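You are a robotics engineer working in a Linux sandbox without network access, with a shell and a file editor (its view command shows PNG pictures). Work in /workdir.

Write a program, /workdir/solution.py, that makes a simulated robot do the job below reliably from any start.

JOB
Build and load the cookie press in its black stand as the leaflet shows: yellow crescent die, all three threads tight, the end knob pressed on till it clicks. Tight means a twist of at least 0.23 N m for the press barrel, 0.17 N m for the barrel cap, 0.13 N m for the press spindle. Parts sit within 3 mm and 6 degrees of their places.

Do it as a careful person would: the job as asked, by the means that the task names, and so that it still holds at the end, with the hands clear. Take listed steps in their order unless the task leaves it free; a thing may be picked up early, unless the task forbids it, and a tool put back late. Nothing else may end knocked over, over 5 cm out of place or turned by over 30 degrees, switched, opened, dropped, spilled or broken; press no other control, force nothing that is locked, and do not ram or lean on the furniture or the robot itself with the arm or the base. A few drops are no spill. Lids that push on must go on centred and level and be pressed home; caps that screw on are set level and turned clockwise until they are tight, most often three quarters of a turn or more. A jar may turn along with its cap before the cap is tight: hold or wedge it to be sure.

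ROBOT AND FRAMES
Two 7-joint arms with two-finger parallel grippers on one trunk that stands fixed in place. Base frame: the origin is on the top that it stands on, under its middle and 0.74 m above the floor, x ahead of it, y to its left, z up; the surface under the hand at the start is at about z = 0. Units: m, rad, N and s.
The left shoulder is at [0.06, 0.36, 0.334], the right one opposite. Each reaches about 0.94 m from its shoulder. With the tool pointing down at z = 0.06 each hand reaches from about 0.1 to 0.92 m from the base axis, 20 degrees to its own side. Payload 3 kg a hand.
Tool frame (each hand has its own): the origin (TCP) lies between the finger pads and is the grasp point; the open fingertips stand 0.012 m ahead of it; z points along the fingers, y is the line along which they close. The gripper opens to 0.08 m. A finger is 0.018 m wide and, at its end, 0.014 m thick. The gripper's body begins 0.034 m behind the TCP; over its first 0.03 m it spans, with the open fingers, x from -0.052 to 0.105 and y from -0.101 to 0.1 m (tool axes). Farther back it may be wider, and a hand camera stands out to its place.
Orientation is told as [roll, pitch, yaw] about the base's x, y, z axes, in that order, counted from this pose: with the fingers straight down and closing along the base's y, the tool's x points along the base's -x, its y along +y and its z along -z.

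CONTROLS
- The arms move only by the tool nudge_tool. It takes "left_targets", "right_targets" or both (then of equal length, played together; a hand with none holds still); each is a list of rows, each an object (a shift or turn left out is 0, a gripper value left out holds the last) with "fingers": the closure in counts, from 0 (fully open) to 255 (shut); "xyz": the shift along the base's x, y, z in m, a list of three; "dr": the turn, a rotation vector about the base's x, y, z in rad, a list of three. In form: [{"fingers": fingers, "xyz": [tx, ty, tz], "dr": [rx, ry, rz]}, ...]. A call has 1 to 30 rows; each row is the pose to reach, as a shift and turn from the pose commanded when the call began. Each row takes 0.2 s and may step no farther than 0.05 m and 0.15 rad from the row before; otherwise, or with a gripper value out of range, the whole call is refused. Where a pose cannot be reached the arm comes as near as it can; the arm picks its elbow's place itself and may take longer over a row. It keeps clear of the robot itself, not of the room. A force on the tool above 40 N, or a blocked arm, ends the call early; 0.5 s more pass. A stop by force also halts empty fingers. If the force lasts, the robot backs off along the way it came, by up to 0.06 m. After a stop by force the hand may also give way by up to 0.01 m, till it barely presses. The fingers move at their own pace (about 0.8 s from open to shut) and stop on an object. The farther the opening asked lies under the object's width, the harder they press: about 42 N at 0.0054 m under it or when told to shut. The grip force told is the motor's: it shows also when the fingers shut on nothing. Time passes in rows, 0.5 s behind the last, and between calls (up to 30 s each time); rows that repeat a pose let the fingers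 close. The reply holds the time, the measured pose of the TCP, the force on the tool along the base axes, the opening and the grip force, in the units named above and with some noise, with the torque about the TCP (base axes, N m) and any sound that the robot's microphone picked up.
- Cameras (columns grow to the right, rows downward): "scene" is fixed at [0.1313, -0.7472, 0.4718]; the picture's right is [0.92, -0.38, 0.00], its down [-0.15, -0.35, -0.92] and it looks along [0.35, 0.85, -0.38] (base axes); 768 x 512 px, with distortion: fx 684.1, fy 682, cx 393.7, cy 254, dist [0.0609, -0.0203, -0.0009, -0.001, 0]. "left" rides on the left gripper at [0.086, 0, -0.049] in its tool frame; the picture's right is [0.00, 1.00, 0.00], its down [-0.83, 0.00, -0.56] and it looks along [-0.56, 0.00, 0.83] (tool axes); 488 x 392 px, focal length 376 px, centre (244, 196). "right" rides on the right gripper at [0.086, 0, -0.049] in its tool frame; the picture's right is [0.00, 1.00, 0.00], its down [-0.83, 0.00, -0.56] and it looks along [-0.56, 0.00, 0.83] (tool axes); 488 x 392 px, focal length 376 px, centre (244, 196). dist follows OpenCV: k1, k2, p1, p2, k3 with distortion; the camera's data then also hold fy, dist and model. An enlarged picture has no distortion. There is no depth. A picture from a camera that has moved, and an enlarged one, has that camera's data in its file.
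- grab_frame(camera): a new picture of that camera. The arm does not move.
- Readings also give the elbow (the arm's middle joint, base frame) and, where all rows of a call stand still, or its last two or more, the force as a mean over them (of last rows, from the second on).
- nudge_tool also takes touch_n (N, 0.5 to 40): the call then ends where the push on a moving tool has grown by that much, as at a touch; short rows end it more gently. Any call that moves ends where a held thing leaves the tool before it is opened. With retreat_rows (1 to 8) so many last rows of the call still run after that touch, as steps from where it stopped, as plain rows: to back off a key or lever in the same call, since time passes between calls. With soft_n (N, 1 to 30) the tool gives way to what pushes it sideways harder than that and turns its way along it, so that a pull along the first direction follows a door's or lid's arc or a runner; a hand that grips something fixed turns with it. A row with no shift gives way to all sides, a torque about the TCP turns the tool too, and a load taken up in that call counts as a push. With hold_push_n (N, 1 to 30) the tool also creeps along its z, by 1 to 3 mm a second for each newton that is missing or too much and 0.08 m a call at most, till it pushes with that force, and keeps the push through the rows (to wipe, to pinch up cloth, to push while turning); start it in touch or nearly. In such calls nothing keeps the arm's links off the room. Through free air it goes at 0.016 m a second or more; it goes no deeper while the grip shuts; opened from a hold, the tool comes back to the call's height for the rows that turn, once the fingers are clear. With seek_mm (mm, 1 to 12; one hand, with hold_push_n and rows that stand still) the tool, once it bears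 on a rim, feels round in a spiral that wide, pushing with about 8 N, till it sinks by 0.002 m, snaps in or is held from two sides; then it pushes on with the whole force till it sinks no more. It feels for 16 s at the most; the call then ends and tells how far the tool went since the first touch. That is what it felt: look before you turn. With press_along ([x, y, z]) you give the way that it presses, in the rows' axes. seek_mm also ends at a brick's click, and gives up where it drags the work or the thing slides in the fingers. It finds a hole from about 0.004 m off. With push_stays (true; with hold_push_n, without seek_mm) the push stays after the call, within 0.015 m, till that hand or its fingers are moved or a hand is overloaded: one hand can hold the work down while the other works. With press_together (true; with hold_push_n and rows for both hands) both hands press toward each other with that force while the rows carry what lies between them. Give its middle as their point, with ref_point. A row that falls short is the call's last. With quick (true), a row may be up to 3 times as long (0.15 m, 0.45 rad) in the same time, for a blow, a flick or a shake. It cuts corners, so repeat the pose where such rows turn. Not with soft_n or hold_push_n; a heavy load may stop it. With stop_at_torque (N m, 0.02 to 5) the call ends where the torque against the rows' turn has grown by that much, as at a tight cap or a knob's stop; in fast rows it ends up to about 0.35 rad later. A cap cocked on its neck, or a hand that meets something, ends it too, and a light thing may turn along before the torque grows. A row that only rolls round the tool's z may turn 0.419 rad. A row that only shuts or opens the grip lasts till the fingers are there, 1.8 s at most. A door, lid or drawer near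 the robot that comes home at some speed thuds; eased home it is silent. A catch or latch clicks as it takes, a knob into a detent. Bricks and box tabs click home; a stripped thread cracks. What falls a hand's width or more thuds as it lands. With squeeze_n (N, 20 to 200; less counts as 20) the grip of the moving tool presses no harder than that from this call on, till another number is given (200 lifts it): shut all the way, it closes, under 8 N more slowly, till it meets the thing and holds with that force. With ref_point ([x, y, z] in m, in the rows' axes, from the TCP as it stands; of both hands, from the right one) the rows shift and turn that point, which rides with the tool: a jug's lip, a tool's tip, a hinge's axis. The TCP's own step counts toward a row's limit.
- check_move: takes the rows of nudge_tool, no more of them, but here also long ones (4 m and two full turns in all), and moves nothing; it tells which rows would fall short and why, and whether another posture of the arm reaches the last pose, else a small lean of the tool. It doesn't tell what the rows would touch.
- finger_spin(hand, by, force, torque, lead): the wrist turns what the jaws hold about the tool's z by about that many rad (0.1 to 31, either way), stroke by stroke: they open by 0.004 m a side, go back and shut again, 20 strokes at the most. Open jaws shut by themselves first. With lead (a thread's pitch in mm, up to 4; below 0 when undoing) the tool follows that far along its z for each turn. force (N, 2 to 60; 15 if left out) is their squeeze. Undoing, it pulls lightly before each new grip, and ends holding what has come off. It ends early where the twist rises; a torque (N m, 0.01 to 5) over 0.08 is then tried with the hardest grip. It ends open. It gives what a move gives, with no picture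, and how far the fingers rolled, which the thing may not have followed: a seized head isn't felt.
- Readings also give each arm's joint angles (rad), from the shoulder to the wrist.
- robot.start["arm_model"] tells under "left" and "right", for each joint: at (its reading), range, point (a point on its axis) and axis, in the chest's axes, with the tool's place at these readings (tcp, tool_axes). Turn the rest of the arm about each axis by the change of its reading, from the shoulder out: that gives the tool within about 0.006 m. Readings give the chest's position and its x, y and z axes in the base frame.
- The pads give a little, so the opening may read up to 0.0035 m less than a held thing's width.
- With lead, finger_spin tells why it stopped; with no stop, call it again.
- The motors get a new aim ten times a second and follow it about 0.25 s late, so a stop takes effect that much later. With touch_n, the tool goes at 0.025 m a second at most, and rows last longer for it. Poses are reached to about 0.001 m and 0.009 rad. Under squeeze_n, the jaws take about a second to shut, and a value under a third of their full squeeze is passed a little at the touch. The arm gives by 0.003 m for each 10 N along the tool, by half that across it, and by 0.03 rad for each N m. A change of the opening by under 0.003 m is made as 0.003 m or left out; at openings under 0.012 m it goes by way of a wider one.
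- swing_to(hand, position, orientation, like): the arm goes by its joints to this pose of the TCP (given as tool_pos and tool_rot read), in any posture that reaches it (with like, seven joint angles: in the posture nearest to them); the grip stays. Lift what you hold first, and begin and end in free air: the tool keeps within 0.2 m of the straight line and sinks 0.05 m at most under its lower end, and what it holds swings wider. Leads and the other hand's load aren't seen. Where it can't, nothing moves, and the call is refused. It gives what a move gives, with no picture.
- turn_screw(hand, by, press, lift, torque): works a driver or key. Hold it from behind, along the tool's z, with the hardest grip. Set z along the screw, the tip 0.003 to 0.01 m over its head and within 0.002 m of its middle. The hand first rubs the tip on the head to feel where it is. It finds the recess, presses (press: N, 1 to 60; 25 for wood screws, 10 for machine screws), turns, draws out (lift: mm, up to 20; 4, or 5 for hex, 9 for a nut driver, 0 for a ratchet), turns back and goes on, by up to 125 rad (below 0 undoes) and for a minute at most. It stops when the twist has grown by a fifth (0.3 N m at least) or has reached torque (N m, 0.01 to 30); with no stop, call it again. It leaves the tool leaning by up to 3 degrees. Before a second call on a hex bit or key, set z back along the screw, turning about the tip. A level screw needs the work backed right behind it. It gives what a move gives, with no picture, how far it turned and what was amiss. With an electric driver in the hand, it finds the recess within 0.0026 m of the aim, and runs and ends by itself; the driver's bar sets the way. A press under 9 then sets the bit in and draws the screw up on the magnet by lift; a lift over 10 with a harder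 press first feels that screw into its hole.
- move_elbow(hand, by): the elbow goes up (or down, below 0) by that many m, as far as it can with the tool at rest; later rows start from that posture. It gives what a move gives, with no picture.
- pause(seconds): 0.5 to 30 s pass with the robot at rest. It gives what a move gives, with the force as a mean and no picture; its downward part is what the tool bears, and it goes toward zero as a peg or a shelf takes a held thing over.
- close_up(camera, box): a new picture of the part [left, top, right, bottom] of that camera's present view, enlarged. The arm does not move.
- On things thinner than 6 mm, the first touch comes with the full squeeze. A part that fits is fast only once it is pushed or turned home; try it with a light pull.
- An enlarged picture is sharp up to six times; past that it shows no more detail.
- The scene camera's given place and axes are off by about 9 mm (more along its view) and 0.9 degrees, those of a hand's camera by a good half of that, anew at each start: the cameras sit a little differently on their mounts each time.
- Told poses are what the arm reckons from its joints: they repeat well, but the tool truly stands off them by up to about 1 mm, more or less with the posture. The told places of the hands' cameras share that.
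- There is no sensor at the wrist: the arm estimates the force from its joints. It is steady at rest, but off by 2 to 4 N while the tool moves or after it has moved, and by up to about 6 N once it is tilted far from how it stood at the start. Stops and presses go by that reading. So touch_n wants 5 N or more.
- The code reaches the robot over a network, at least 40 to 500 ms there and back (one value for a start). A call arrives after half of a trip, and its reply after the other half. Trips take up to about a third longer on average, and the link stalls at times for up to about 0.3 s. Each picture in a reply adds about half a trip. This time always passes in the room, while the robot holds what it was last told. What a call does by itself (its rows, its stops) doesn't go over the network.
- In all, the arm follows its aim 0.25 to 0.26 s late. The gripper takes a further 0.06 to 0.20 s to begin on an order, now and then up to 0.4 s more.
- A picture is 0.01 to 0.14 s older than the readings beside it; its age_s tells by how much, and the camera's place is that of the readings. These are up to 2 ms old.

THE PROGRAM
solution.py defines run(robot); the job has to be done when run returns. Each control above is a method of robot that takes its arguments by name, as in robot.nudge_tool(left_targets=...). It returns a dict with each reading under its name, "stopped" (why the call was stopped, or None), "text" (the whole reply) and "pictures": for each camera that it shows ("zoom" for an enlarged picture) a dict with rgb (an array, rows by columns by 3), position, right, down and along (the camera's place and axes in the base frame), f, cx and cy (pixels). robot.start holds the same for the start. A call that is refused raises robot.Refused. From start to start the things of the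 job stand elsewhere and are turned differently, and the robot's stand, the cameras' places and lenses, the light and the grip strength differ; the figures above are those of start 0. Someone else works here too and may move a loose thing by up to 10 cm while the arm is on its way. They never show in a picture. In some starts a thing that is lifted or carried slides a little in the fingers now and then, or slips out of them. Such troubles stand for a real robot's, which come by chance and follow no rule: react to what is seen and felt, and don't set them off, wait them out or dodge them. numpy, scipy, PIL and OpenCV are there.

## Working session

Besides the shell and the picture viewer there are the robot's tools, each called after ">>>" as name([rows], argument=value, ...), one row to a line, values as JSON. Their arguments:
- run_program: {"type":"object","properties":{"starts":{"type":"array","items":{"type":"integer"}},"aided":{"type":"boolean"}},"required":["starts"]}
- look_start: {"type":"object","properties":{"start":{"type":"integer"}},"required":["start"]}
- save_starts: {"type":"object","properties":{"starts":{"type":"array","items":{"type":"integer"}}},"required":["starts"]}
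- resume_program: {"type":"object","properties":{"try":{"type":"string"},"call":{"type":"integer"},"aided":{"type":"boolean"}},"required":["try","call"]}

Start 0 reads:
clock: 0.0
left_tool_pos: [0.5873, 0.3129, 0.3429]
left_tool_rot: [0.0, 0.0, 0.002]
left_wrist_force: [0.0, 0.0, 0.0]
left_ft_torque: [0.0, 0.0, 0.0]
left_opening: 0.0799
left_grip_force: 0.1
left_joint angles: [0.059, -0.063, 0.03, 2.115, 0.002, 1.089, 0.089]
left_elbow: [0.1219, 0.354, 0.6552]
right_tool_pos: [0.6632, -0.1943, 0.3332]
right_tool_rot: [0.0, 0.0, 0.0]
right_wrist_force: [0.0, 0.0, 0.0]
right_ft_torque: [0.0, 0.0, 0.0]
right_opening: 0.0799
right_grip_force: 0.1
right_joint angles: [0.194, 0.234, 0.082, 1.759, -0.021, 1.148, 0.281]
right_elbow: [0.209, -0.3241, 0.6221]
chest position: [0.0001, 0.0, 0.3342]
chest axes: [[1.0, 0.0, 0.0], [0.0, 1.0, 0.0], [0.0, 0.0, 1.0]]
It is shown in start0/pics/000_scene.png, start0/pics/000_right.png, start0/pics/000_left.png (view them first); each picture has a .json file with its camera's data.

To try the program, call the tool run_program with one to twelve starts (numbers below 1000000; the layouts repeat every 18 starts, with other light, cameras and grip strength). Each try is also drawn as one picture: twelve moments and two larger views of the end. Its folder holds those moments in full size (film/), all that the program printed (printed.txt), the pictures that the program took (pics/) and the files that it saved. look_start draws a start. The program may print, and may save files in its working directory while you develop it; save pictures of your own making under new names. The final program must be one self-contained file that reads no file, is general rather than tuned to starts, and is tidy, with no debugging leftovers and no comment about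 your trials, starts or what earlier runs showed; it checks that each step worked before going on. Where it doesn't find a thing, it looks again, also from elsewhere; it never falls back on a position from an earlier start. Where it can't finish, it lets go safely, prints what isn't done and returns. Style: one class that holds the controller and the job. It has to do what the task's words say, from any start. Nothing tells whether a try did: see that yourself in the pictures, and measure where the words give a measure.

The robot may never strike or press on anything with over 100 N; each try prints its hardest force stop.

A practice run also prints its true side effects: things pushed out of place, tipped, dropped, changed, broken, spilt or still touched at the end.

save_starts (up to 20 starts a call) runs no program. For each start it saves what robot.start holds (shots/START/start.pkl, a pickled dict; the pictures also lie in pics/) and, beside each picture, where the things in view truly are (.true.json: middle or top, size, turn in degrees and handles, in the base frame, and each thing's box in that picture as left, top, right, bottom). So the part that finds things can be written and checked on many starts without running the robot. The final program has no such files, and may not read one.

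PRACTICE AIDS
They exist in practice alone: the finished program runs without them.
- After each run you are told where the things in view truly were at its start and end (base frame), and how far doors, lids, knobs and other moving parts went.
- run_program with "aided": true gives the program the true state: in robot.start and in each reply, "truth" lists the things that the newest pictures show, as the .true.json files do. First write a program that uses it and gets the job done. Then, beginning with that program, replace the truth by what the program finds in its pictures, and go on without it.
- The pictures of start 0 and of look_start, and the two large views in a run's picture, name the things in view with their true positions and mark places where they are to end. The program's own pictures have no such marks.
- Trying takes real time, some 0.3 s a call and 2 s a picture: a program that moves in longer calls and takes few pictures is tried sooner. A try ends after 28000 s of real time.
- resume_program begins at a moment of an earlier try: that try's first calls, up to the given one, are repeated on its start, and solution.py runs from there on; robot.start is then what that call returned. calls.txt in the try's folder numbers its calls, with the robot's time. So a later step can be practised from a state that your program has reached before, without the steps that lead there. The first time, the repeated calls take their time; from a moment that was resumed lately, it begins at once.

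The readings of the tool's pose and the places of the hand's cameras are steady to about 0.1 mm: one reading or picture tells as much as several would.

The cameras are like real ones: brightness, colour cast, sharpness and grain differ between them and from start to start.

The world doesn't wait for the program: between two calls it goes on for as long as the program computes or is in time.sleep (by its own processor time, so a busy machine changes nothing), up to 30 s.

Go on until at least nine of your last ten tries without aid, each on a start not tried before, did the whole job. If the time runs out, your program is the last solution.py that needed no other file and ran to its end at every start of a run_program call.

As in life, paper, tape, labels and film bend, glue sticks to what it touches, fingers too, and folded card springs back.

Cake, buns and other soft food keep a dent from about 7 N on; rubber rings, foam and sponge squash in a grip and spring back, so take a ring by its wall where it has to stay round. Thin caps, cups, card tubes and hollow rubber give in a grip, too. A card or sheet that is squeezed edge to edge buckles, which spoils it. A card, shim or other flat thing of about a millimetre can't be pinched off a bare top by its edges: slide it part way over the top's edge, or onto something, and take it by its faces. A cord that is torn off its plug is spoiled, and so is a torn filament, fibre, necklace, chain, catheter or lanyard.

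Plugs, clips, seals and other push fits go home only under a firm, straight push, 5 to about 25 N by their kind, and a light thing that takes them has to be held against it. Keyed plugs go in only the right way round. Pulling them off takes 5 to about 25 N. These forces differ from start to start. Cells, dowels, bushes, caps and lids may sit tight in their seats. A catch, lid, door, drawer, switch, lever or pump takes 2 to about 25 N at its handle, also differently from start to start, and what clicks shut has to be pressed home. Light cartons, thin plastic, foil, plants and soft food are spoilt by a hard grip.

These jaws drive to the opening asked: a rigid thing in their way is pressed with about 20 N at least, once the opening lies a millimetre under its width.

```bash
cd /workdir && ls -laR . | head -50 && cat start0/pics/*.json; python3 -V; nproc; free -g
```

```text
.:
total 16
drwxr-xr-x  4 agent agent 4096 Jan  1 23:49 .
drwxr-xr-x 22 root  root  4096 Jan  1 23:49 ..
drwxr-xr-x  2 agent agent 4096 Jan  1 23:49 pics
drwxr-xr-x  3 agent agent 4096 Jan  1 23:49 start0

./pics:
total 8
drwxr-xr-x 2 agent agent 4096 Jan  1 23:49 .
drwxr-xr-x 4 agent agent 4096 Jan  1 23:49 ..

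./start0:
total 12
drwxr-xr-x 3 agent agent 4096 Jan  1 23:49 .
drwxr-xr-x 4 agent agent 4096 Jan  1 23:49 ..
drwxr-xr-x 2 agent agent 4096 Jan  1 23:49 pics

./start0/pics:
total 896
drwxr-xr-x 2 agent agent   4096 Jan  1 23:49 .
drwxr-xr-x 3 agent agent   4096 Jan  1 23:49 ..
-rw-r--r-- 1 agent agent    195 Jan  1  1970 000_left.json
-rw-r--r-- 1 agent agent 204793 Jan  1  1970 000_left.png
-rw-r--r-- 1 agent agent    195 Jan  1  1970 000_right.json
-rw-r--r-- 1 agent agent 174175 Jan  1  1970 000_right.png
-rw-r--r-- 1 agent agent    278 Jan  1  1970 000_scene.json
-rw-r--r-- 1 agent agent 516001 Jan  1  1970 000_scene.png
{"position": [0.5017, 0.3122, 0.3917], "right": [-0.0006, 1.0, 0.0007], "down": [0.8262, 0.0002, 0.5633], "along": [0.5633, 0.0008, -0.8262], "f": 375.6, "cx": 244.0, "cy": 196.0, "age_s": 0.014}{"position": [0.5768, -0.1941, 0.3835], "right": [0.0005, 1.0, 0.001], "down": [0.8267, -0.0011, 0.5626], "along": [0.5626, 0.0006, -0.8267], "f": 375.6, "cx": 244.0, "cy": 196.0, "age_s": 0.031}{"position": [0.1313, -0.7472, 0.4718], "right": [0.9242, -0.3819, 0.0], "down": [-0.1454, -0.3519, -0.9247], "along": [0.3532, 0.8546, -0.3808], "f": 684.1, "cx": 393.7, "cy": 254.0, "fy": 682.0, "dist": [0.0609, -0.0203, -0.0009, -0.001, 0], "model": "radial", "age_s": 0.018}Python 3.13.15
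2
               total        used        free      shared  buff/cache   available
Mem:               3           0           3           0           0           3
Swap:              0           0           0
```

View /workdir/start0/pics/000_scene.png

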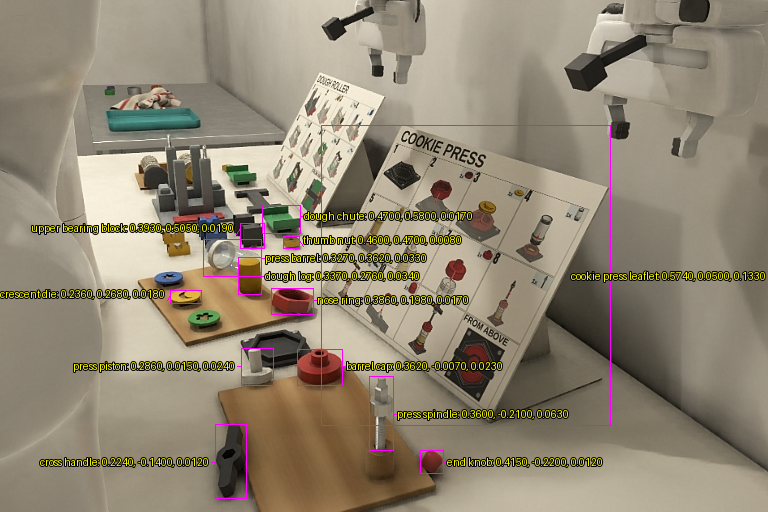

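View /workdir/start0/pics/000_right.png

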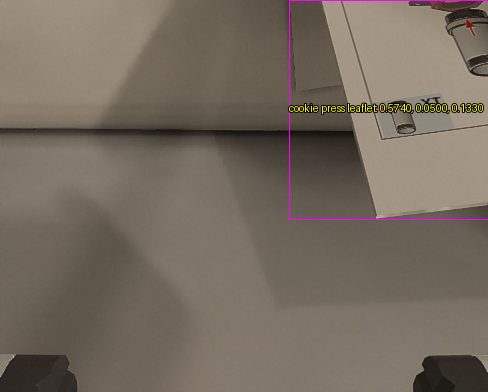

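View /workdir/start0/pics/000_left.png

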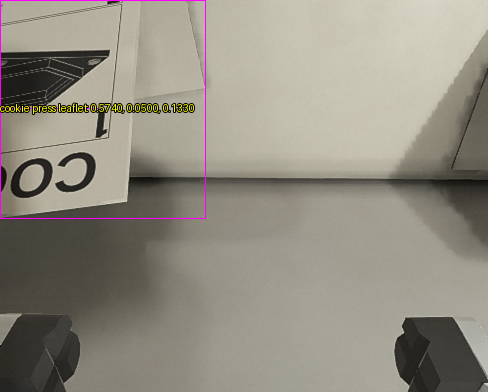

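>>> save_starts(starts=[0,1,2,3,4,5,6,7,8,9,10,11,12,13,14,15,16,17])

```text
shots/0: start.pkl, pics/000_scene.true.json, pics/000_right.true.json, pics/000_left.true.json
shots/1: start.pkl, pics/000_scene.true.json, pics/000_right.true.json, pics/000_left.true.json
shots/2: start.pkl, pics/000_scene.true.json, pics/000_right.true.json, pics/000_left.true.json
shots/3: start.pkl, pics/000_scene.true.json, pics/000_right.true.json, pics/000_left.true.json
shots/4: start.pkl, pics/000_scene.true.json, pics/000_right.true.json, pics/000_left.true.json
shots/5: start.pkl, pics/000_scene.true.json, pics/000_right.true.json, pics/000_left.true.json
shots/6: start.pkl, pics/000_scene.true.json, pics/000_right.true.json, pics/000_left.true.json
shots/7: start.pkl, pics/000_scene.true.json, pics/000_right.true.json, pics/000_left.true.json
shots/8: start.pkl, pics/000_scene.true.json, pics/000_right.true.json, pics/000_left.true.json
shots/9: start.pkl, pics/000_scene.true.json, pics/000_right.true.json, pics/000_left.true.json
shots/10: start.pkl, pics/000_scene.true.json, pics/000_right.true.json, pics/000_left.true.json
shots/11: start.pkl, pics/000_scene.true.json, pics/000_right.true.json, pics/000_left.true.json
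shots/12: start.pkl, pics/000_scene.true.json, pics/000_right.true.json, pics/000_left.true.json
shots/13: start.pkl, pics/000_scene.true.json, pics/000_right.true.json, pics/000_left.true.json
shots/14: start.pkl, pics/000_scene.true.json, pics/000_right.true.json, pics/000_left.true.json
shots/15: start.pkl, pics/000_scene.true.json, pics/000_right.true.json, pics/000_left.true.json
shots/16: start.pkl, pics/000_scene.true.json, pics/000_right.true.json, pics/000_left.true.json
shots/17: start.pkl, pics/000_scene.true.json, pics/000_right.true.json, pics/000_left.true.json
```

```bash
cd /workdir && ls -R shots/0; cat shots/0/pics/000_scene.true.json; python3 -c "
import pickle
d=pickle.load(open('shots/0/start.pkl','rb'))
for k,v in d.items():
    if k=='pictures':
        for c,p in v.items(): print(c,{a:(b if a!='rgb' else b.shape) for a,b in p.items()})
    else: print(k,':',v)
"; pip list 2>/dev/null
```

```text
shots/0:
pics
start.pkl

shots/0/pics:
000_left.json
000_left.png
000_left.true.json
000_right.json
000_right.png
000_right.true.json
000_scene.json
000_scene.png
000_scene.true.json
{"time_s": 0.0, "things": [{"name": "nose ring", "centre": [0.386, 0.198, 0.017], "size": [0.056, 0.065, 0.02], "yaw": -91.0, "tilt": 14, "foot_top_z": [-0.001, 0.035], "box": [271, 288, 313, 314]}, {"name": "crescent die", "centre": [0.236, 0.268, 0.018], "size": [0.044, 0.044, 0.004], "yaw": -80.0, "tilt": 0, "foot_top_z": [0.016, 0.02], "box": [170, 290, 201, 303]}, {"name": "dough log", "centre": [0.337, 0.276, 0.034], "size": [0.035, 0.035, 0.052], "yaw": -172.0, "tilt": 0, "foot_top_z": [0.008, 0.06], "box": [238, 257, 261, 294]}, {"name": "press piston", "centre": [0.286, 0.015, 0.024], "size": [0.038, 0.038, 0.04], "yaw": -31.0, "tilt": 17, "foot_top_z": [-0.002, 0.051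], "box": [241, 348, 273, 385]}, {"name": "cross handle", "centre": [0.224, -0.14, 0.012], "size": [0.09, 0.027, 0.014], "yaw": -108.0, "tilt": 16, "foot_top_z": [-0.002, 0.026], "box": [215, 424, 246, 498]}, {"name": "press barrel", "centre": [0.327, 0.362, 0.033], "size": [0.053, 0.053, 0.095], "yaw": -59.0, "tilt": 93, "foot_top_z": [0.005, 0.062], "box": [203, 239, 261, 276]}, {"name": "barrel cap", "centre": [0.362, -0.007, 0.023], "size": [0.056, 0.056, 0.03], "yaw": 114.0, "tilt": 0, "foot_top_z": [0.008, 0.038], "box": [297, 349, 342, 385]}, {"name": "press spindle", "centre": [0.36, -0.21, 0.063], "size": [0.023, 0.023, 0.11], "yaw": -90.0, "tilt": 0, "foot_top_z": [0.008, 0.118], "box": [369, 376, 393, 450]}, {"name": "end knob", "centre": [0.415, -0.22, 0.012], "size": [0.02, 0.02, 0.017], "yaw": -83.0, "tilt": 29, "foot_top_z": [-0.001, 0.026], "box": [420, 450, 443, 473]}, {"name": "cookie press leaflet", "centre": [0.574, 0.05, 0.133], "size": [0.42, 0.193, 0.265], "yaw": -81.0, "tilt": 0, "foot_top_z": [0.0, 0.265], "box": [321, 125, 610, 425]}, {"name": "thumb nut", "centre": [0.46, 0.47, 0.008], "size": [0.03, 0.03, 0.016], "yaw": -90.0, "tilt": 0, "foot_top_z": [0.0, 0.016], "box": [283, 236, 299, 248]}, {"name": "upper bearing block", "centre": [0.393, 0.505, 0.019], "size": [0.023, 0.038, 0.038], "yaw": -90.0, "tilt": 0, "foot_top_z": [0.0, 0.038], "box": [240, 223, 264, 248]}, {"name": "dough chute", "centre": [0.47, 0.58, 0.017], "size": [0.092, 0.056, 0.034], "yaw": -90.0, "tilt": 0, "foot_top_z": [0.0, 0.034], "box": [262, 205, 300, 233]}]}stopped : None
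text : clock: 0.0
left_tool_pos: [0.5873, 0.3129, 0.3429]
left_tool_rot: [0.0, 0.0, 0.002]
left_wrist_force: [0.0, 0.0, 0.0]
left_ft_torque: [0.0, 0.0, 0.0]
left_opening: 0.0799
left_grip_force: 0.1
left_joint angles: [0.059, -0.063, 0.03, 2.115, 0.002, 1.089, 0.089]
left_elbow: [0.1219, 0.354, 0.6552]
right_tool_pos: [0.6632, -0.1943, 0.3332]
right_tool_rot: [0.0, 0.0, 0.0]
right_wrist_force: [0.0, 0.0, 0.0]
right_ft_torque: [0.0, 0.0, 0.0]
right_opening: 0.0799
right_grip_force: 0.1
right_joint angles: [0.194, 0.234, 0.082, 1.759, -0.021, 1.148, 0.281]
right_elbow: [0.209, -0.3241, 0.6221]
chest position: [0.0001, 0.0, 0.3342]
chest axes: [[1.0, 0.0, 0.0], [0.0, 1.0, 0.0], [0.0, 0.0, 1.0]]
clock : 0.0
left_tool_pos : [0.5873, 0.3129, 0.3429]
left_tool_rot : [0.0, 0.0, 0.002]
left_wrist_force : [0.0, 0.0, 0.0]
left_ft_torque : [0.0, 0.0, 0.0]
left_opening : 0.0799
left_grip_force : 0.1
left_joint angles : [0.059, -0.063, 0.03, 2.115, 0.002, 1.089, 0.089]
left_elbow : [0.1219, 0.354, 0.6552]
right_tool_pos : [0.6632, -0.1943, 0.3332]
right_tool_rot : [0.0, 0.0, 0.0]
right_wrist_force : [0.0, 0.0, 0.0]
right_ft_torque : [0.0, 0.0, 0.0]
right_opening : 0.0799
right_grip_force : 0.1
right_joint angles : [0.194, 0.234, 0.082, 1.759, -0.021, 1.148, 0.281]
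right_elbow : [0.209, -0.3241, 0.6221]
chest position : [0.0001, 0.0, 0.3342]
chest axes : [[1.0, 0.0, 0.0], [0.0, 1.0, 0.0], [0.0, 0.0, 1.0]]
scene {'position': array([ 0.1313, -0.7472,  0.4718]), 'right': array([ 0.9242, -0.3819,  0.    ]), 'down': array([-0.1454, -0.3519, -0.9247]), 'along': array([ 0.3532,  0.8546, -0.3808]), 'f': 684.1, 'cx': 393.7, 'cy': 254.0, 'fy': 682.0, 'dist': array([ 0.0609, -0.0203, -0.0009, -0.001 ,  0.    ]), 'model': 'radial', 'age_s': 0.018, 'rgb': (512, 768, 3)}
right {'position': array([ 0.5768, -0.1941,  0.3835]), 'right': array([5.e-04, 1.e+00, 1.e-03]), 'down': array([ 0.8267, -0.0011,  0.5626]), 'along': array([ 5.626e-01,  6.000e-04, -8.267e-01]), 'f': 375.6, 'cx': 244.0, 'cy': 196.0, 'age_s': 0.031, 'rgb': (392, 488, 3)}
left {'position': array([0.5017, 0.3122, 0.3917]), 'right': array([-6.e-04,  1.e+00,  7.e-04]), 'down': array([8.262e-01, 2.000e-04, 5.633e-01]), 'along': array([ 5.633e-01,  8.000e-04, -8.262e-01]), 'f': 375.6, 'cx': 244.0, 'cy': 196.0, 'age_s': 0.014, 'rgb': (392, 488, 3)}
arm_model : {'left': {'at': [0.05917, -0.06231, 0.02932, 2.11464, 0.00209, 1.08856, 0.08884], 'range': [[-2.86234, 2.86234], [-1.72788, 1.72788], [-2.86234, 2.86234], [0.10472, 3.03687], [-2.86234, 2.86234], [-0.57596, 3.12414], [-3.64774, 2.07694]], 'point': [[0.06, 0.36, 0.0], [0.06, 0.36, 0.0], [0.0403, 0.3612, 0.3154], [0.1224, 0.3539, 0.3206], [0.4994, 0.3207, 0.2158], [0.4994, 0.3207, 0.2158], [0.5872, 0.313, 0.1089]], 'axis': [[0.0, 0.0, -1.0], [0.0591, 0.9983, 0.0], [0.0622, -0.0037, -0.9981], [0.0883, 0.9961, 0.0018], [-0.8829, 0.0774, 0.4631], [0.0874, 0.9962, 0.0], [-0.0007, 0.0, 1.0]], 'slides': [False, False, False, False, False, False, False], 'tcp': [0.5873, 0.313, 0.0089], 'tool_axes': [[-1.0, -0.0013, -0.0007], [-0.0013, 1.0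, 0.0], [0.0007, 0.0, -1.0]]}, 'right': {'at': [0.19373, 0.23457, 0.08133, 1.75947, -0.02042, 1.14843, 0.28065], 'range': [[-2.86234, 2.86234], [-1.72788, 1.72788], [-2.86234, 2.86234], [0.10472, 3.03687], [-2.86234, 2.86234], [-0.57596, 3.12414], [-3.64774, 2.07694]], 'point': [[0.06, -0.36, 0.0], [0.06, -0.36, 0.0], [0.1321, -0.3459, 0.3074], [0.2093, -0.3239, 0.2883], [0.5787, -0.2189, 0.2061], [0.5787, -0.2189, 0.2061], [0.6632, -0.1944, 0.0991]], 'axis': [[0.0, 0.0, 1.0], [-0.1926, 0.9813, 0.0], [0.2281, 0.0448, 0.9726], [-0.2694, 0.9628, 0.0189], [0.8763, 0.2532, -0.4099], [-0.2775, 0.9607, 0.0003], [0.0, 0.0003, -1.0]], 'slides': [False, False, False, False, False, False, False], 'tcp': [0.6632, -0.1944, -0.0009], 'tool_axes': [[-1.0, -0.0006, 0.0], [-0.0006, 1.0, 0.0003], [0.0, 0.0003, -1.0]]}}
```

```bash
cd /workdir && python3 -c "
import json
for s in range(18):
    t=json.load(open(f'shots/{s}/pics/000_scene.true.json'))
    c=json.load(open(f'shots/{s}/pics/000_scene.json'))
    print('==',s,c['position'],c['along'],c['f'])
    for th in t['things']:
        if th['name'] in ('thumb nut','upper bearing block','dough chute'): continue
        print('   ',th['name'],th['centre'],th['size'],th['yaw'],th['tilt'],th['foot_top_z'], [k for k in th if k not in ('name','centre','size','yaw','tilt','foot_top_z','box')])
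"
python3 -c "
from PIL import Image
W=Image.new('RGB',(768*2,512*3))
for k in range(3):
  for i in range(6):
    W.paste(Image.open(f'/workdir/shots/{k*6+i}/pics/000_scene.png'),(768*(i%2),512*(i//2)))
  W.save(f'/workdir/m{k}.png')
"
```

```text
== 0 [0.1313, -0.7472, 0.4718] [0.3532, 0.8546, -0.3808] 684.1
    nose ring [0.386, 0.198, 0.017] [0.056, 0.065, 0.02] -91.0 14 [-0.001, 0.035] []
    crescent die [0.236, 0.268, 0.018] [0.044, 0.044, 0.004] -80.0 0 [0.016, 0.02] []
    dough log [0.337, 0.276, 0.034] [0.035, 0.035, 0.052] -172.0 0 [0.008, 0.06] []
    press piston [0.286, 0.015, 0.024] [0.038, 0.038, 0.04] -31.0 17 [-0.002, 0.051] []
    cross handle [0.224, -0.14, 0.012] [0.09, 0.027, 0.014] -108.0 16 [-0.002, 0.026] []
    press barrel [0.327, 0.362, 0.033] [0.053, 0.053, 0.095] -59.0 93 [0.005, 0.062] []
    barrel cap [0.362, -0.007, 0.023] [0.056, 0.056, 0.03] 114.0 0 [0.008, 0.038] []
    press spindle [0.36, -0.21, 0.063] [0.023, 0.023, 0.11] -90.0 0 [0.008, 0.118] []
    end knob [0.415, -0.22, 0.012] [0.02, 0.02, 0.017] -83.0 29 [-0.001, 0.026] []
    cookie press leaflet [0.574, 0.05, 0.133] [0.42, 0.193, 0.265] -81.0 0 [0.0, 0.265] []
== 1 [0.0791, -0.2047, 0.964] [0.2565, 0.271, -0.9278] 596.2
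    nose ring [0.37, 0.082, 0.018] [0.056, 0.065, 0.02] -31.0 0 [0.008, 0.028] []
    crescent die [0.245, 0.173, 0.018] [0.044, 0.044, 0.004] -92.0 0 [0.016, 0.02] []
    dough log [0.343, 0.176, 0.034] [0.035, 0.035, 0.052] -114.0 0 [0.008, 0.06] []
    press piston [0.222, -0.125, 0.025] [0.038, 0.038, 0.04] 129.0 18 [-0.003, 0.052] []
    cross handle [0.266, -0.263, 0.015] [0.09, 0.027, 0.014] -151.0 0 [0.008, 0.022] []
    press barrel [0.38, 0.365, 0.025] [0.053, 0.053, 0.095] -135.0 93 [-0.005, 0.056] []
    barrel cap [0.38, -0.113, 0.023] [0.056, 0.056, 0.03] -38.0 0 [0.008, 0.038] []
    press spindle [0.36, -0.31, 0.063] [0.023, 0.023, 0.11] -90.0 0 [0.008, 0.118] []
    end knob [0.453, -0.227, 0.009] [0.02, 0.02, 0.017] -61.0 171 [-0.002, 0.019] []
    cookie press leaflet [0.582, -0.031, 0.133] [0.42, 0.193, 0.265] -96.0 0 [0.0, 0.265] []
    spindle board [0.32, -0.225, 0.019] [0.25, 0.17, 0.038] -90.0 0 [0.0, 0.038] []
    die board [0.29, 0.172, 0.008] [0.25, 0.17, 0.016] -92.0 0 [0.0, 0.016] []
    flower die [0.242, 0.088, 0.018] [0.044, 0.044, 0.004] -92.0 0 [0.016, 0.02] []
    star die [0.248, 0.258, 0.018] [0.044, 0.044, 0.004] -92.0 0 [0.016, 0.02] []
== 2 [0.0134, 0.2176, 0.9627] [0.3604, -0.2138, -0.908] 643.8
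    nose ring [0.381, 0.237, 0.018] [0.056, 0.065, 0.02] 143.0 0 [0.008, 0.028] []
    crescent die [0.243, 0.293, 0.018] [0.044, 0.044, 0.004] -74.0 0 [0.016, 0.02] []
    dough log [0.3, 0.331, 0.034] [0.035, 0.035, 0.052] 92.0 0 [0.008, 0.06] []
    press piston [0.308, -0.245, 0.028] [0.038, 0.038, 0.04] -141.0 0 [0.008, 0.048] []
    cross handle [0.237, -0.067, 0.013] [0.09, 0.027, 0.014] 37.0 9 [-0.001, 0.028] []
    press barrel [0.337, 0.416, 0.031] [0.053, 0.053, 0.095] -52.0 97 [-0.007, 0.069] []
    barrel cap [0.417, -0.071, 0.023] [0.056, 0.056, 0.03] 107.0 0 [0.008, 0.038] []
    press spindle [0.377, -0.219, 0.063] [0.023, 0.023, 0.11] -88.0 0 [0.008, 0.118] []
    end knob [0.313, -0.136, 0.017] [0.02, 0.02, 0.017] -68.0 0 [0.008, 0.025] []
    cookie press leaflet [0.599, 0.027, 0.133] [0.42, 0.193, 0.265] -87.0 0 [0.0, 0.265] []
    spindle board [0.335, -0.135, 0.019] [0.25, 0.17, 0.038] -88.0 0 [0.0, 0.038] []
    die board [0.287, 0.306, 0.008] [0.25, 0.17, 0.016] -74.0 0 [0.0, 0.016] []
    star die [0.22, 0.375, 0.018] [0.044, 0.044, 0.004] -74.0 0 [0.016, 0.02] []
    flower die [0.267, 0.211, 0.018] [0.044, 0.044, 0.004] -74.0 0 [0.016, 0.02] []
== 3 [-0.0959, 0.2867, 0.8457] [0.4301, -0.416, -0.8012] 615.4
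    nose ring [0.344, 0.008, 0.01] [0.056, 0.065, 0.02] 130.0 0 [0.0, 0.02] []
    crescent die [0.185, 0.13, 0.018] [0.044, 0.044, 0.004] -94.0 0 [0.016, 0.02] []
    dough log [0.31, 0.143, 0.034] [0.035, 0.035, 0.052] 176.0 0 [0.008, 0.06] []
    press piston [0.255, -0.417, 0.024] [0.038, 0.038, 0.04] -9.0 15 [-0.001, 0.049] []
    cross handle [0.281, -0.156, 0.015] [0.09, 0.027, 0.014] 149.0 0 [0.008, 0.022] []
    press barrel [0.275, 0.209, 0.056] [0.053, 0.053, 0.095] -94.0 0 [0.008, 0.103] []
    barrel cap [0.171, -0.182, 0.02] [0.056, 0.056, 0.03] -85.0 12 [0.0, 0.041] []
    press spindle [0.31, -0.36, 0.063] [0.023, 0.023, 0.11] -90.0 0 [0.008, 0.118] []
    end knob [0.365, -0.184, 0.012] [0.02, 0.02, 0.017] -173.0 28 [0.0, 0.025] []
    cookie press leaflet [0.523, 0.025, 0.133] [0.42, 0.193, 0.265] -84.0 0 [0.0, 0.265] []
    spindle board [0.27, -0.275, 0.019] [0.25, 0.17, 0.038] -90.0 0 [0.0, 0.038] []
== 4 [0.0521, -0.074, 0.9705] [0.2353, 0.0678, -0.9696] 684.1
    nose ring [0.351, 0.094, 0.016] [0.056, 0.065, 0.02] 77.0 12 [-0.001, 0.034] []
    crescent die [0.218, 0.185, 0.018] [0.044, 0.044, 0.004] -94.0 0 [0.016, 0.02] []
    dough log [0.331, 0.184, 0.034] [0.035, 0.035, 0.052] 25.0 0 [0.008, 0.06] []
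    press piston [0.248, -0.338, 0.028] [0.038, 0.038, 0.04] -58.0 0 [0.008, 0.048] []
    cross handle [0.324, -0.219, 0.015] [0.09, 0.027, 0.014] 132.0 0 [0.008, 0.022] []
    press barrel [0.31, 0.295, 0.03] [0.053, 0.053, 0.095] 25.0 90 [-0.002, 0.063] []
    barrel cap [0.368, -0.112, 0.02] [0.056, 0.056, 0.03] 138.0 10 [-0.002, 0.041] []
    press spindle [0.31, -0.31, 0.063] [0.023, 0.023, 0.11] -90.0 0 [0.008, 0.118] []
    end knob [0.174, -0.141, 0.009] [0.02, 0.02, 0.017] 10.0 0 [0.0, 0.017] []
    cookie press leaflet [0.544, -0.086, 0.133] [0.42, 0.193, 0.265] -93.0 0 [0.0, 0.265] []
    die board [0.263, 0.182, 0.008] [0.25, 0.17, 0.016] -94.0 0 [0.0, 0.016] []
    spindle board [0.27, -0.225, 0.019] [0.25, 0.17, 0.038] -90.0 0 [0.0, 0.038] []
    flower die [0.212, 0.1, 0.018] [0.044, 0.044, 0.004] -94.0 0 [0.016, 0.02] []
    star die [0.223, 0.27, 0.018] [0.044, 0.044, 0.004] -94.0 0 [0.016, 0.02] []
== 5 [0.0663, -0.7875, 0.3539] [0.3706, 0.8879, -0.2724] 684.1
    nose ring [0.407, 0.252, 0.018] [0.056, 0.065, 0.02] 94.0 15 [0.0, 0.036] []
    crescent die [0.273, 0.298, 0.018] [0.044, 0.044, 0.004] -88.0 0 [0.016, 0.02] []
    dough log [0.335, 0.321, 0.034] [0.035, 0.035, 0.052] -92.0 0 [0.008, 0.06] []
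    press piston [0.404, -0.034, 0.028] [0.038, 0.038, 0.04] 12.0 0 [0.008, 0.048] []
    cross handle [0.245, -0.171, 0.015] [0.09, 0.027, 0.014] 146.0 0 [0.008, 0.022] []
    press barrel [0.532, 0.319, 0.025] [0.053, 0.053, 0.095] 155.0 93 [-0.012, 0.063] []
    barrel cap [0.274, -0.266, 0.02] [0.056, 0.056, 0.03] -123.0 11 [-0.002, 0.042] []
    press spindle [0.36, -0.21, 0.063] [0.023, 0.023, 0.11] -90.0 0 [0.008, 0.118] []
    end knob [0.369, 0.014, 0.009] [0.02, 0.02, 0.017] 150.0 0 [0.0, 0.017] []
    cookie press leaflet [0.601, 0.072, 0.133] [0.42, 0.193, 0.265] -82.0 0 [0.0, 0.265] []
    die board [0.318, 0.3, 0.008] [0.25, 0.17, 0.016] -88.0 0 [0.0, 0.016] []
    spindle board [0.32, -0.125, 0.019] [0.25, 0.17, 0.038] -90.0 0 [0.0, 0.038] []
    star die [0.269, 0.383, 0.018] [0.044, 0.044, 0.004] -88.0 0 [0.016, 0.02] []
    middle bearing block [0.325, 0.505, 0.021] [0.023, 0.038, 0.041] -90.0 0 [0.0, 0.041] []
== 6 [0.0282, 0.0506, 1.0652] [0.2291, -0.0227, -0.9731] 684.1
    nose ring [0.365, 0.049, 0.017] [0.056, 0.065, 0.02] 146.0 4 [0.005, 0.03] []
    crescent die [0.275, 0.185, 0.018] [0.044, 0.044, 0.004] -90.0 0 [0.016, 0.02] []
    dough log [0.352, 0.178, 0.034] [0.035, 0.035, 0.052] -143.0 0 [0.008, 0.06] []
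    press piston [0.274, -0.324, 0.028] [0.038, 0.038, 0.04] 156.0 0 [0.008, 0.048] []
    cross handle [0.219, -0.135, 0.014] [0.09, 0.027, 0.014] 105.0 17 [-0.002, 0.029] []
    press barrel [0.457, 0.329, 0.025] [0.053, 0.053, 0.095] 48.0 93 [-0.01, 0.059] []
    barrel cap [0.405, -0.125, 0.02] [0.056, 0.056, 0.03] 179.0 12 [-0.001, 0.042] []
    press spindle [0.328, -0.313, 0.063] [0.023, 0.023, 0.11] -97.0 0 [0.008, 0.118] []
    end knob [0.292, -0.122, 0.017] [0.02, 0.02, 0.017] -121.0 0 [0.008, 0.025] []
    cookie press leaflet [0.583, -0.038, 0.133] [0.42, 0.193, 0.265] -95.0 0 [0.0, 0.265] []
    die board [0.32, 0.185, 0.008] [0.25, 0.17, 0.016] -90.0 0 [0.0, 0.016] []
    star die [0.275, 0.27, 0.018] [0.044, 0.044, 0.004] -90.0 0 [0.016, 0.02] []
== 7 [0.0665, -0.7099, 0.6476] [0.3914, 0.6985, -0.5992] 628.8
    nose ring [0.373, 0.123, 0.018] [0.056, 0.065, 0.02] -27.0 0 [0.008, 0.028] []
    crescent die [0.268, 0.217, 0.018] [0.044, 0.044, 0.004] -98.0 0 [0.016, 0.02] []
    dough log [0.443, 0.201, 0.017] [0.035, 0.035, 0.052] 82.0 91 [-0.008, 0.042] []
    press piston [0.303, -0.085, 0.024] [0.038, 0.038, 0.04] 95.0 17 [-0.001, 0.05] []
    cross handle [0.244, -0.268, 0.015] [0.09, 0.027, 0.014] 64.0 0 [0.008, 0.022] []
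    press barrel [0.365, 0.289, 0.056] [0.053, 0.053, 0.095] -98.0 0 [0.008, 0.103] []
    barrel cap [0.401, -0.15, 0.023] [0.056, 0.056, 0.03] 58.0 0 [0.008, 0.038] []
    press spindle [0.36, -0.31, 0.063] [0.023, 0.023, 0.11] -90.0 0 [0.008, 0.118] []
    end knob [0.219, -0.167, 0.009] [0.02, 0.02, 0.017] -179.0 0 [0.0, 0.017] []
    cookie press leaflet [0.598, 0.065, 0.133] [0.42, 0.193, 0.265] -84.0 0 [0.0, 0.265] []
    spindle board [0.32, -0.225, 0.019] [0.25, 0.17, 0.038] -90.0 0 [0.0, 0.038] []
    die board [0.313, 0.211, 0.008] [0.25, 0.17, 0.016] -98.0 0 [0.0, 0.016] []
== 8 [0.1228, 0.7724, 0.6858] [0.2423, -0.7268, -0.6426] 588.0
    nose ring [0.335, 0.198, 0.016] [0.056, 0.065, 0.02] 44.0 12 [-0.003, 0.035] []
    crescent die [0.198, 0.284, 0.018] [0.044, 0.044, 0.004] -92.0 0 [0.016, 0.02] []
    dough log [0.323, 0.294, 0.034] [0.035, 0.035, 0.052] -171.0 0 [0.008, 0.06] []
    press piston [0.251, -0.178, 0.028] [0.038, 0.038, 0.04] -19.0 0 [0.008, 0.048] []
    cross handle [0.193, -0.259, 0.015] [0.09, 0.027, 0.014] 157.0 0 [0.008, 0.022] []
    press barrel [0.325, 0.373, 0.031] [0.053, 0.053, 0.095] -138.0 90 [0.005, 0.058] []
    barrel cap [0.27, -0.074, 0.023] [0.056, 0.056, 0.03] -148.0 0 [0.008, 0.038] []
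    press spindle [0.282, -0.278, 0.063] [0.023, 0.023, 0.11] -91.0 0 [0.008, 0.118] []
    end knob [0.323, -0.296, 0.017] [0.02, 0.02, 0.017] 44.0 0 [0.008, 0.025] []
    cookie press leaflet [0.544, 0.091, 0.133] [0.42, 0.193, 0.265] -96.0 0 [0.0, 0.265] []
    die board [0.243, 0.283, 0.008] [0.25, 0.17, 0.016] -92.0 0 [0.0, 0.016] []
    flower die [0.195, 0.2, 0.018] [0.044, 0.044, 0.004] -92.0 0 [0.016, 0.02] []
    middle bearing block [0.275, 0.455, 0.021] [0.023, 0.038, 0.041] -90.0 0 [0.0, 0.041] []
== 9 [0.1229, -0.604, 0.6329] [0.2783, 0.7191, -0.6368] 522.2
    nose ring [0.318, 0.217, 0.018] [0.056, 0.065, 0.02] 77.0 0 [0.008, 0.028] []
    crescent die [0.201, 0.321, 0.018] [0.044, 0.044, 0.004] -93.0 0 [0.016, 0.02] []
    dough log [0.263, 0.306, 0.034] [0.035, 0.035, 0.052] -111.0 0 [0.008, 0.06] []
    press piston [0.22, -0.261, 0.028] [0.038, 0.038, 0.04] -126.0 0 [0.008, 0.048] []
    cross handle [0.222, -0.084, 0.015] [0.09, 0.027, 0.014] -37.0 0 [0.008, 0.022] []
    press barrel [0.275, 0.38, 0.033] [0.053, 0.053, 0.095] 98.0 93 [0.005, 0.062] []
    barrel cap [0.344, -0.052, 0.023] [0.056, 0.056, 0.03] 55.0 0 [0.008, 0.038] []
    press spindle [0.284, -0.252, 0.063] [0.023, 0.023, 0.11] -111.0 0 [0.008, 0.118] []
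    end knob [0.268, -0.189, 0.017] [0.02, 0.02, 0.017] -49.0 0 [0.008, 0.025] []
    cookie press leaflet [0.529, 0.043, 0.133] [0.42, 0.193, 0.265] -86.0 0 [0.0, 0.265] []
    die board [0.246, 0.319, 0.008] [0.25, 0.17, 0.016] -93.0 0 [0.0, 0.016] []
    middle bearing block [0.275, 0.505, 0.021] [0.023, 0.038, 0.041] -90.0 0 [0.0, 0.041] []
    star die [0.205, 0.406, 0.018] [0.044, 0.044, 0.004] -93.0 0 [0.016, 0.02] []
== 10 [-0.0414, 0.0914, 1.0013] [0.2709, -0.0409, -0.9617] 684.1
    nose ring [0.293, 0.18, 0.018] [0.056, 0.065, 0.02] -179.0 0 [0.008, 0.028] []
    crescent die [0.179, 0.214, 0.018] [0.044, 0.044, 0.004] -85.0 0 [0.016, 0.02] []
    dough log [0.238, 0.277, 0.034] [0.035, 0.035, 0.052] 112.0 0 [0.008, 0.06] []
    press piston [0.245, -0.217, 0.028] [0.038, 0.038, 0.04] 119.0 0 [0.008, 0.048] []
    cross handle [0.305, -0.293, 0.012] [0.09, 0.027, 0.014] 92.0 28 [0.0, 0.025] []
    press barrel [0.303, 0.402, 0.025] [0.053, 0.053, 0.095] 65.0 93 [-0.014, 0.065] []
    barrel cap [0.271, -0.075, 0.023] [0.056, 0.056, 0.03] 110.0 0 [0.008, 0.038] []
    press spindle [0.252, -0.268, 0.063] [0.023, 0.023, 0.11] -87.0 0 [0.008, 0.118] []
    end knob [0.073, -0.161, 0.01] [0.02, 0.02, 0.017] 88.0 88 [-0.004, 0.024] []
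    cookie press leaflet [0.454, 0.02, 0.133] [0.42, 0.193, 0.265] -95.0 0 [0.0, 0.265] []
    die board [0.224, 0.218, 0.008] [0.25, 0.17, 0.016] -85.0 0 [0.0, 0.016] []
    flower die [0.187, 0.129, 0.018] [0.044, 0.044, 0.004] -85.0 0 [0.016, 0.02] []
    star die [0.172, 0.298, 0.018] [0.044, 0.044, 0.004] -85.0 0 [0.016, 0.02] []
    middle bearing block [0.225, 0.455, 0.021] [0.023, 0.038, 0.041] -90.0 0 [0.0, 0.041] []
== 11 [0.0375, 0.1254, 1.0954] [0.2114, -0.1266, -0.9692] 684.1
    nose ring [0.295, 0.121, 0.015] [0.056, 0.065, 0.02] 173.0 11 [-0.001, 0.032] []
    crescent die [0.208, 0.255, 0.018] [0.044, 0.044, 0.004] -86.0 0 [0.016, 0.02] []
    dough log [0.393, 0.219, 0.017] [0.035, 0.035, 0.052] 95.0 91 [-0.005, 0.039] []
    press piston [0.238, -0.052, 0.028] [0.038, 0.038, 0.04] -177.0 0 [0.008, 0.048] []
    cross handle [0.23, -0.219, 0.015] [0.09, 0.027, 0.014] -54.0 0 [0.008, 0.022] []
    press barrel [0.387, 0.387, 0.025] [0.053, 0.053, 0.095] 23.0 93 [-0.01, 0.059] []
    barrel cap [0.35, -0.111, 0.023] [0.056, 0.056, 0.03] 115.0 0 [0.008, 0.038] []
    press spindle [0.31, -0.26, 0.063] [0.023, 0.023, 0.11] -90.0 0 [0.008, 0.118] []
    end knob [0.236, -0.335, 0.009] [0.02, 0.02, 0.017] -119.0 180 [0.0, 0.017] []
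    cookie press leaflet [0.56, 0.023, 0.133] [0.42, 0.193, 0.265] -95.0 0 [0.0, 0.265] []
== 12 [-0.036, -0.1038, 1.0064] [0.2419, 0.1126, -0.9637] 533.4
    nose ring [0.316, 0.129, 0.018] [0.056, 0.065, 0.02] 178.0 0 [0.008, 0.028] []
    crescent die [0.21, 0.247, 0.018] [0.044, 0.044, 0.004] -94.0 0 [0.016, 0.02] []
    dough log [0.274, 0.359, 0.034] [0.035, 0.035, 0.052] 73.0 0 [0.008, 0.06] []
    press piston [0.209, -0.161, 0.028] [0.038, 0.038, 0.04] -72.0 0 [0.008, 0.048] []
    cross handle [0.229, -0.263, 0.015] [0.09, 0.027, 0.014] -92.0 0 [0.008, 0.022] []
    press barrel [0.34, 0.347, 0.033] [0.053, 0.053, 0.095] 95.0 95 [0.002, 0.063] []
    barrel cap [0.295, -0.068, 0.023] [0.056, 0.056, 0.03] 95.0 0 [0.008, 0.038] []
    press spindle [0.321, -0.276, 0.063] [0.023, 0.023, 0.11] -89.0 0 [0.008, 0.118] []
    end knob [0.362, -0.286, 0.017] [0.02, 0.02, 0.017] -112.0 0 [0.008, 0.025] []
    cookie press leaflet [0.528, 0.149, 0.133] [0.42, 0.193, 0.265] -83.0 0 [0.0, 0.265] []
    die board [0.255, 0.245, 0.008] [0.25, 0.17, 0.016] -94.0 0 [0.0, 0.016] []
    spindle board [0.279, -0.192, 0.019] [0.25, 0.17, 0.038] -89.0 0 [0.0, 0.038] []
    flower die [0.205, 0.163, 0.018] [0.044, 0.044, 0.004] -94.0 0 [0.016, 0.02] []
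    star die [0.216, 0.332, 0.018] [0.044, 0.044, 0.004] -94.0 0 [0.016, 0.02] []
== 13 [0.0583, -0.9952, 0.438] [0.3088, 0.912, -0.2699] 684.1
    nose ring [0.387, 0.268, 0.015] [0.056, 0.065, 0.02] -154.0 11 [-0.001, 0.032] []
    crescent die [0.233, 0.342, 0.018] [0.044, 0.044, 0.004] -84.0 0 [0.016, 0.02] []
    dough log [0.415, 0.361, 0.017] [0.035, 0.035, 0.052] 94.0 91 [-0.007, 0.041] []
    press piston [0.247, -0.028, 0.028] [0.038, 0.038, 0.04] -19.0 0 [0.008, 0.048] []
    cross handle [0.31, -0.107, 0.015] [0.09, 0.027, 0.014] -7.0 0 [0.008, 0.022] []
    press barrel [0.296, 0.463, 0.033] [0.053, 0.053, 0.095] -166.0 93 [0.005, 0.062] []
    barrel cap [0.352, 0.064, 0.022] [0.056, 0.056, 0.03] -61.0 3 [0.006, 0.039] []
    press spindle [0.36, -0.16, 0.063] [0.023, 0.023, 0.11] -90.0 0 [0.008, 0.118] []
    end knob [0.369, -0.215, 0.009] [0.02, 0.02, 0.017] 92.0 0 [0.0, 0.017] []
    cookie press leaflet [0.589, 0.16, 0.133] [0.42, 0.193, 0.265] -81.0 0 [0.0, 0.265] []
    spindle board [0.32, -0.075, 0.019] [0.25, 0.17, 0.038] -90.0 0 [0.0, 0.038] []
    middle bearing block [0.325, 0.555, 0.021] [0.023, 0.038, 0.041] -90.0 0 [0.0, 0.041] []
== 14 [-0.0828, -0.242, 0.8772] [0.4117, 0.3945, -0.8215] 488.3
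    nose ring [0.322, 0.207, 0.018] [0.056, 0.065, 0.02] -86.0 0 [0.008, 0.028] []
    crescent die [0.214, 0.326, 0.018] [0.044, 0.044, 0.004] -89.0 0 [0.016, 0.02] []
    dough log [0.315, 0.341, 0.034] [0.035, 0.035, 0.052] -166.0 0 [0.008, 0.06] []
    press piston [0.366, -0.105, 0.025] [0.038, 0.038, 0.04] 170.0 21 [-0.001, 0.052] []
    cross handle [0.251, -0.134, 0.015] [0.09, 0.027, 0.014] 87.0 0 [0.008, 0.022] []
    press barrel [0.344, 0.47, 0.025] [0.053, 0.053, 0.095] 63.0 93 [-0.012, 0.063] []
    barrel cap [0.367, 0.038, 0.02] [0.056, 0.056, 0.03] -77.0 10 [0.0, 0.04] []
    press spindle [0.31, -0.16, 0.063] [0.023, 0.023, 0.11] -90.0 0 [0.008, 0.118] []
    end knob [0.283, -0.211, 0.012] [0.02, 0.02, 0.017] 169.0 32 [-0.002, 0.026] []
    cookie press leaflet [0.562, 0.148, 0.133] [0.42, 0.193, 0.265] -91.0 0 [0.0, 0.265] []
    die board [0.259, 0.327, 0.008] [0.25, 0.17, 0.016] -89.0 0 [0.0, 0.016] []
    middle bearing block [0.275, 0.555, 0.021] [0.023, 0.038, 0.041] -90.0 0 [0.0, 0.041] []
== 15 [0.0458, 0.8064, 0.6808] [0.3211, -0.7208, -0.6143] 560.6
    nose ring [0.36, 0.172, 0.016] [0.056, 0.065, 0.02] -33.0 12 [-0.001, 0.033] []
    crescent die [0.225, 0.285, 0.018] [0.044, 0.044, 0.004] -90.0 0 [0.016, 0.02] []
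    dough log [0.31, 0.285, 0.034] [0.035, 0.035, 0.052] -90.0 0 [0.008, 0.06] []
    press piston [0.172, -0.093, 0.024] [0.038, 0.038, 0.04] -130.0 18 [-0.003, 0.052] []
    cross handle [0.231, -0.261, 0.015] [0.09, 0.027, 0.014] 112.0 10 [0.0, 0.03] []
    press barrel [0.32, 0.423, 0.031] [0.053, 0.053, 0.095] 120.0 100 [-0.003, 0.065] []
    barrel cap [0.338, -0.014, 0.022] [0.056, 0.056, 0.03] 2.0 15 [-0.003, 0.047] []
    press spindle [0.314, -0.217, 0.063] [0.023, 0.023, 0.11] -89.0 0 [0.008, 0.118] []
    end knob [0.298, -0.169, 0.017] [0.02, 0.02, 0.017] -74.0 0 [0.008, 0.025] []
    cookie press leaflet [0.518, 0.184, 0.133] [0.42, 0.193, 0.265] -89.0 0 [0.0, 0.265] []
    die board [0.27, 0.285, 0.008] [0.25, 0.17, 0.016] -90.0 0 [0.0, 0.016] []
    flower die [0.225, 0.2, 0.018] [0.044, 0.044, 0.004] -90.0 0 [0.016, 0.02] []
    star die [0.225, 0.37, 0.018] [0.044, 0.044, 0.004] -90.0 0 [0.016, 0.02] []
== 16 [0.0335, 0.7388, 0.7638] [0.3751, -0.5779, -0.7248] 625.5
    nose ring [0.379, 0.186, 0.017] [0.056, 0.065, 0.02] -147.0 14 [-0.002, 0.037] []
    crescent die [0.237, 0.277, 0.018] [0.044, 0.044, 0.004] -85.0 0 [0.016, 0.02] []
    dough log [0.342, 0.298, 0.034] [0.035, 0.035, 0.052] 1.0 0 [0.008, 0.06] []
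    press piston [0.22, -0.034, 0.024] [0.038, 0.038, 0.04] -82.0 17 [-0.001, 0.05] []
    cross handle [0.29, -0.181, 0.015] [0.09, 0.027, 0.014] -1.0 0 [0.008, 0.022] []
    press barrel [0.354, 0.462, 0.025] [0.053, 0.053, 0.095] 72.0 93 [-0.015, 0.064] []
    barrel cap [0.418, -0.023, 0.02] [0.056, 0.056, 0.03] 162.0 12 [-0.002, 0.043] []
    press spindle [0.36, -0.21, 0.063] [0.023, 0.023, 0.11] -90.0 0 [0.008, 0.118] []
    end knob [0.291, -0.281, 0.009] [0.02, 0.02, 0.017] -32.0 180 [0.0, 0.017] []
    cookie press leaflet [0.606, 0.122, 0.133] [0.42, 0.193, 0.265] -97.0 0 [0.0, 0.265] []
    middle bearing block [0.325, 0.507, 0.021] [0.023, 0.038, 0.041] -93.0 0 [0.0, 0.041] []
    die board [0.282, 0.282, 0.008] [0.25, 0.17, 0.016] -85.0 0 [0.0, 0.016] []
== 17 [0.0785, 0.7807, 0.6608] [0.322, -0.7515, -0.5758] 577.3
    nose ring [0.398, 0.099, 0.015] [0.056, 0.065, 0.02] 144.0 10 [-0.002, 0.033] []
    crescent die [0.275, 0.235, 0.018] [0.044, 0.044, 0.004] -90.0 0 [0.016, 0.02] []
    dough log [0.376, 0.182, 0.034] [0.035, 0.035, 0.052] 140.0 0 [0.008, 0.06] []
    press piston [0.244, -0.192, 0.028] [0.038, 0.038, 0.04] -151.0 0 [0.008, 0.048] []
    cross handle [0.305, -0.276, 0.015] [0.09, 0.027, 0.014] -11.0 0 [0.008, 0.022] []
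    press barrel [0.36, 0.361, 0.031] [0.053, 0.053, 0.095] -152.0 90 [0.005, 0.058] []
    barrel cap [0.38, -0.182, 0.023] [0.056, 0.056, 0.03] 113.0 0 [0.008, 0.038] []
    press spindle [0.377, -0.255, 0.063] [0.023, 0.023, 0.11] -76.0 0 [0.008, 0.118] []
    end knob [0.296, -0.179, 0.017] [0.02, 0.02, 0.017] 0.0 0 [0.008, 0.025] []
    cookie press leaflet [0.597, 0.112, 0.133] [0.42, 0.193, 0.265] -96.0 0 [0.0, 0.265] []
    flower die [0.275, 0.15, 0.018] [0.044, 0.044, 0.004] -90.0 0 [0.016, 0.02] []
    die board [0.32, 0.235, 0.008] [0.25, 0.17, 0.016] -90.0 0 [0.0, 0.016] []
    spindle board [0.318, -0.182, 0.019] [0.25, 0.17, 0.038] -76.0 0 [0.0, 0.038] []
```

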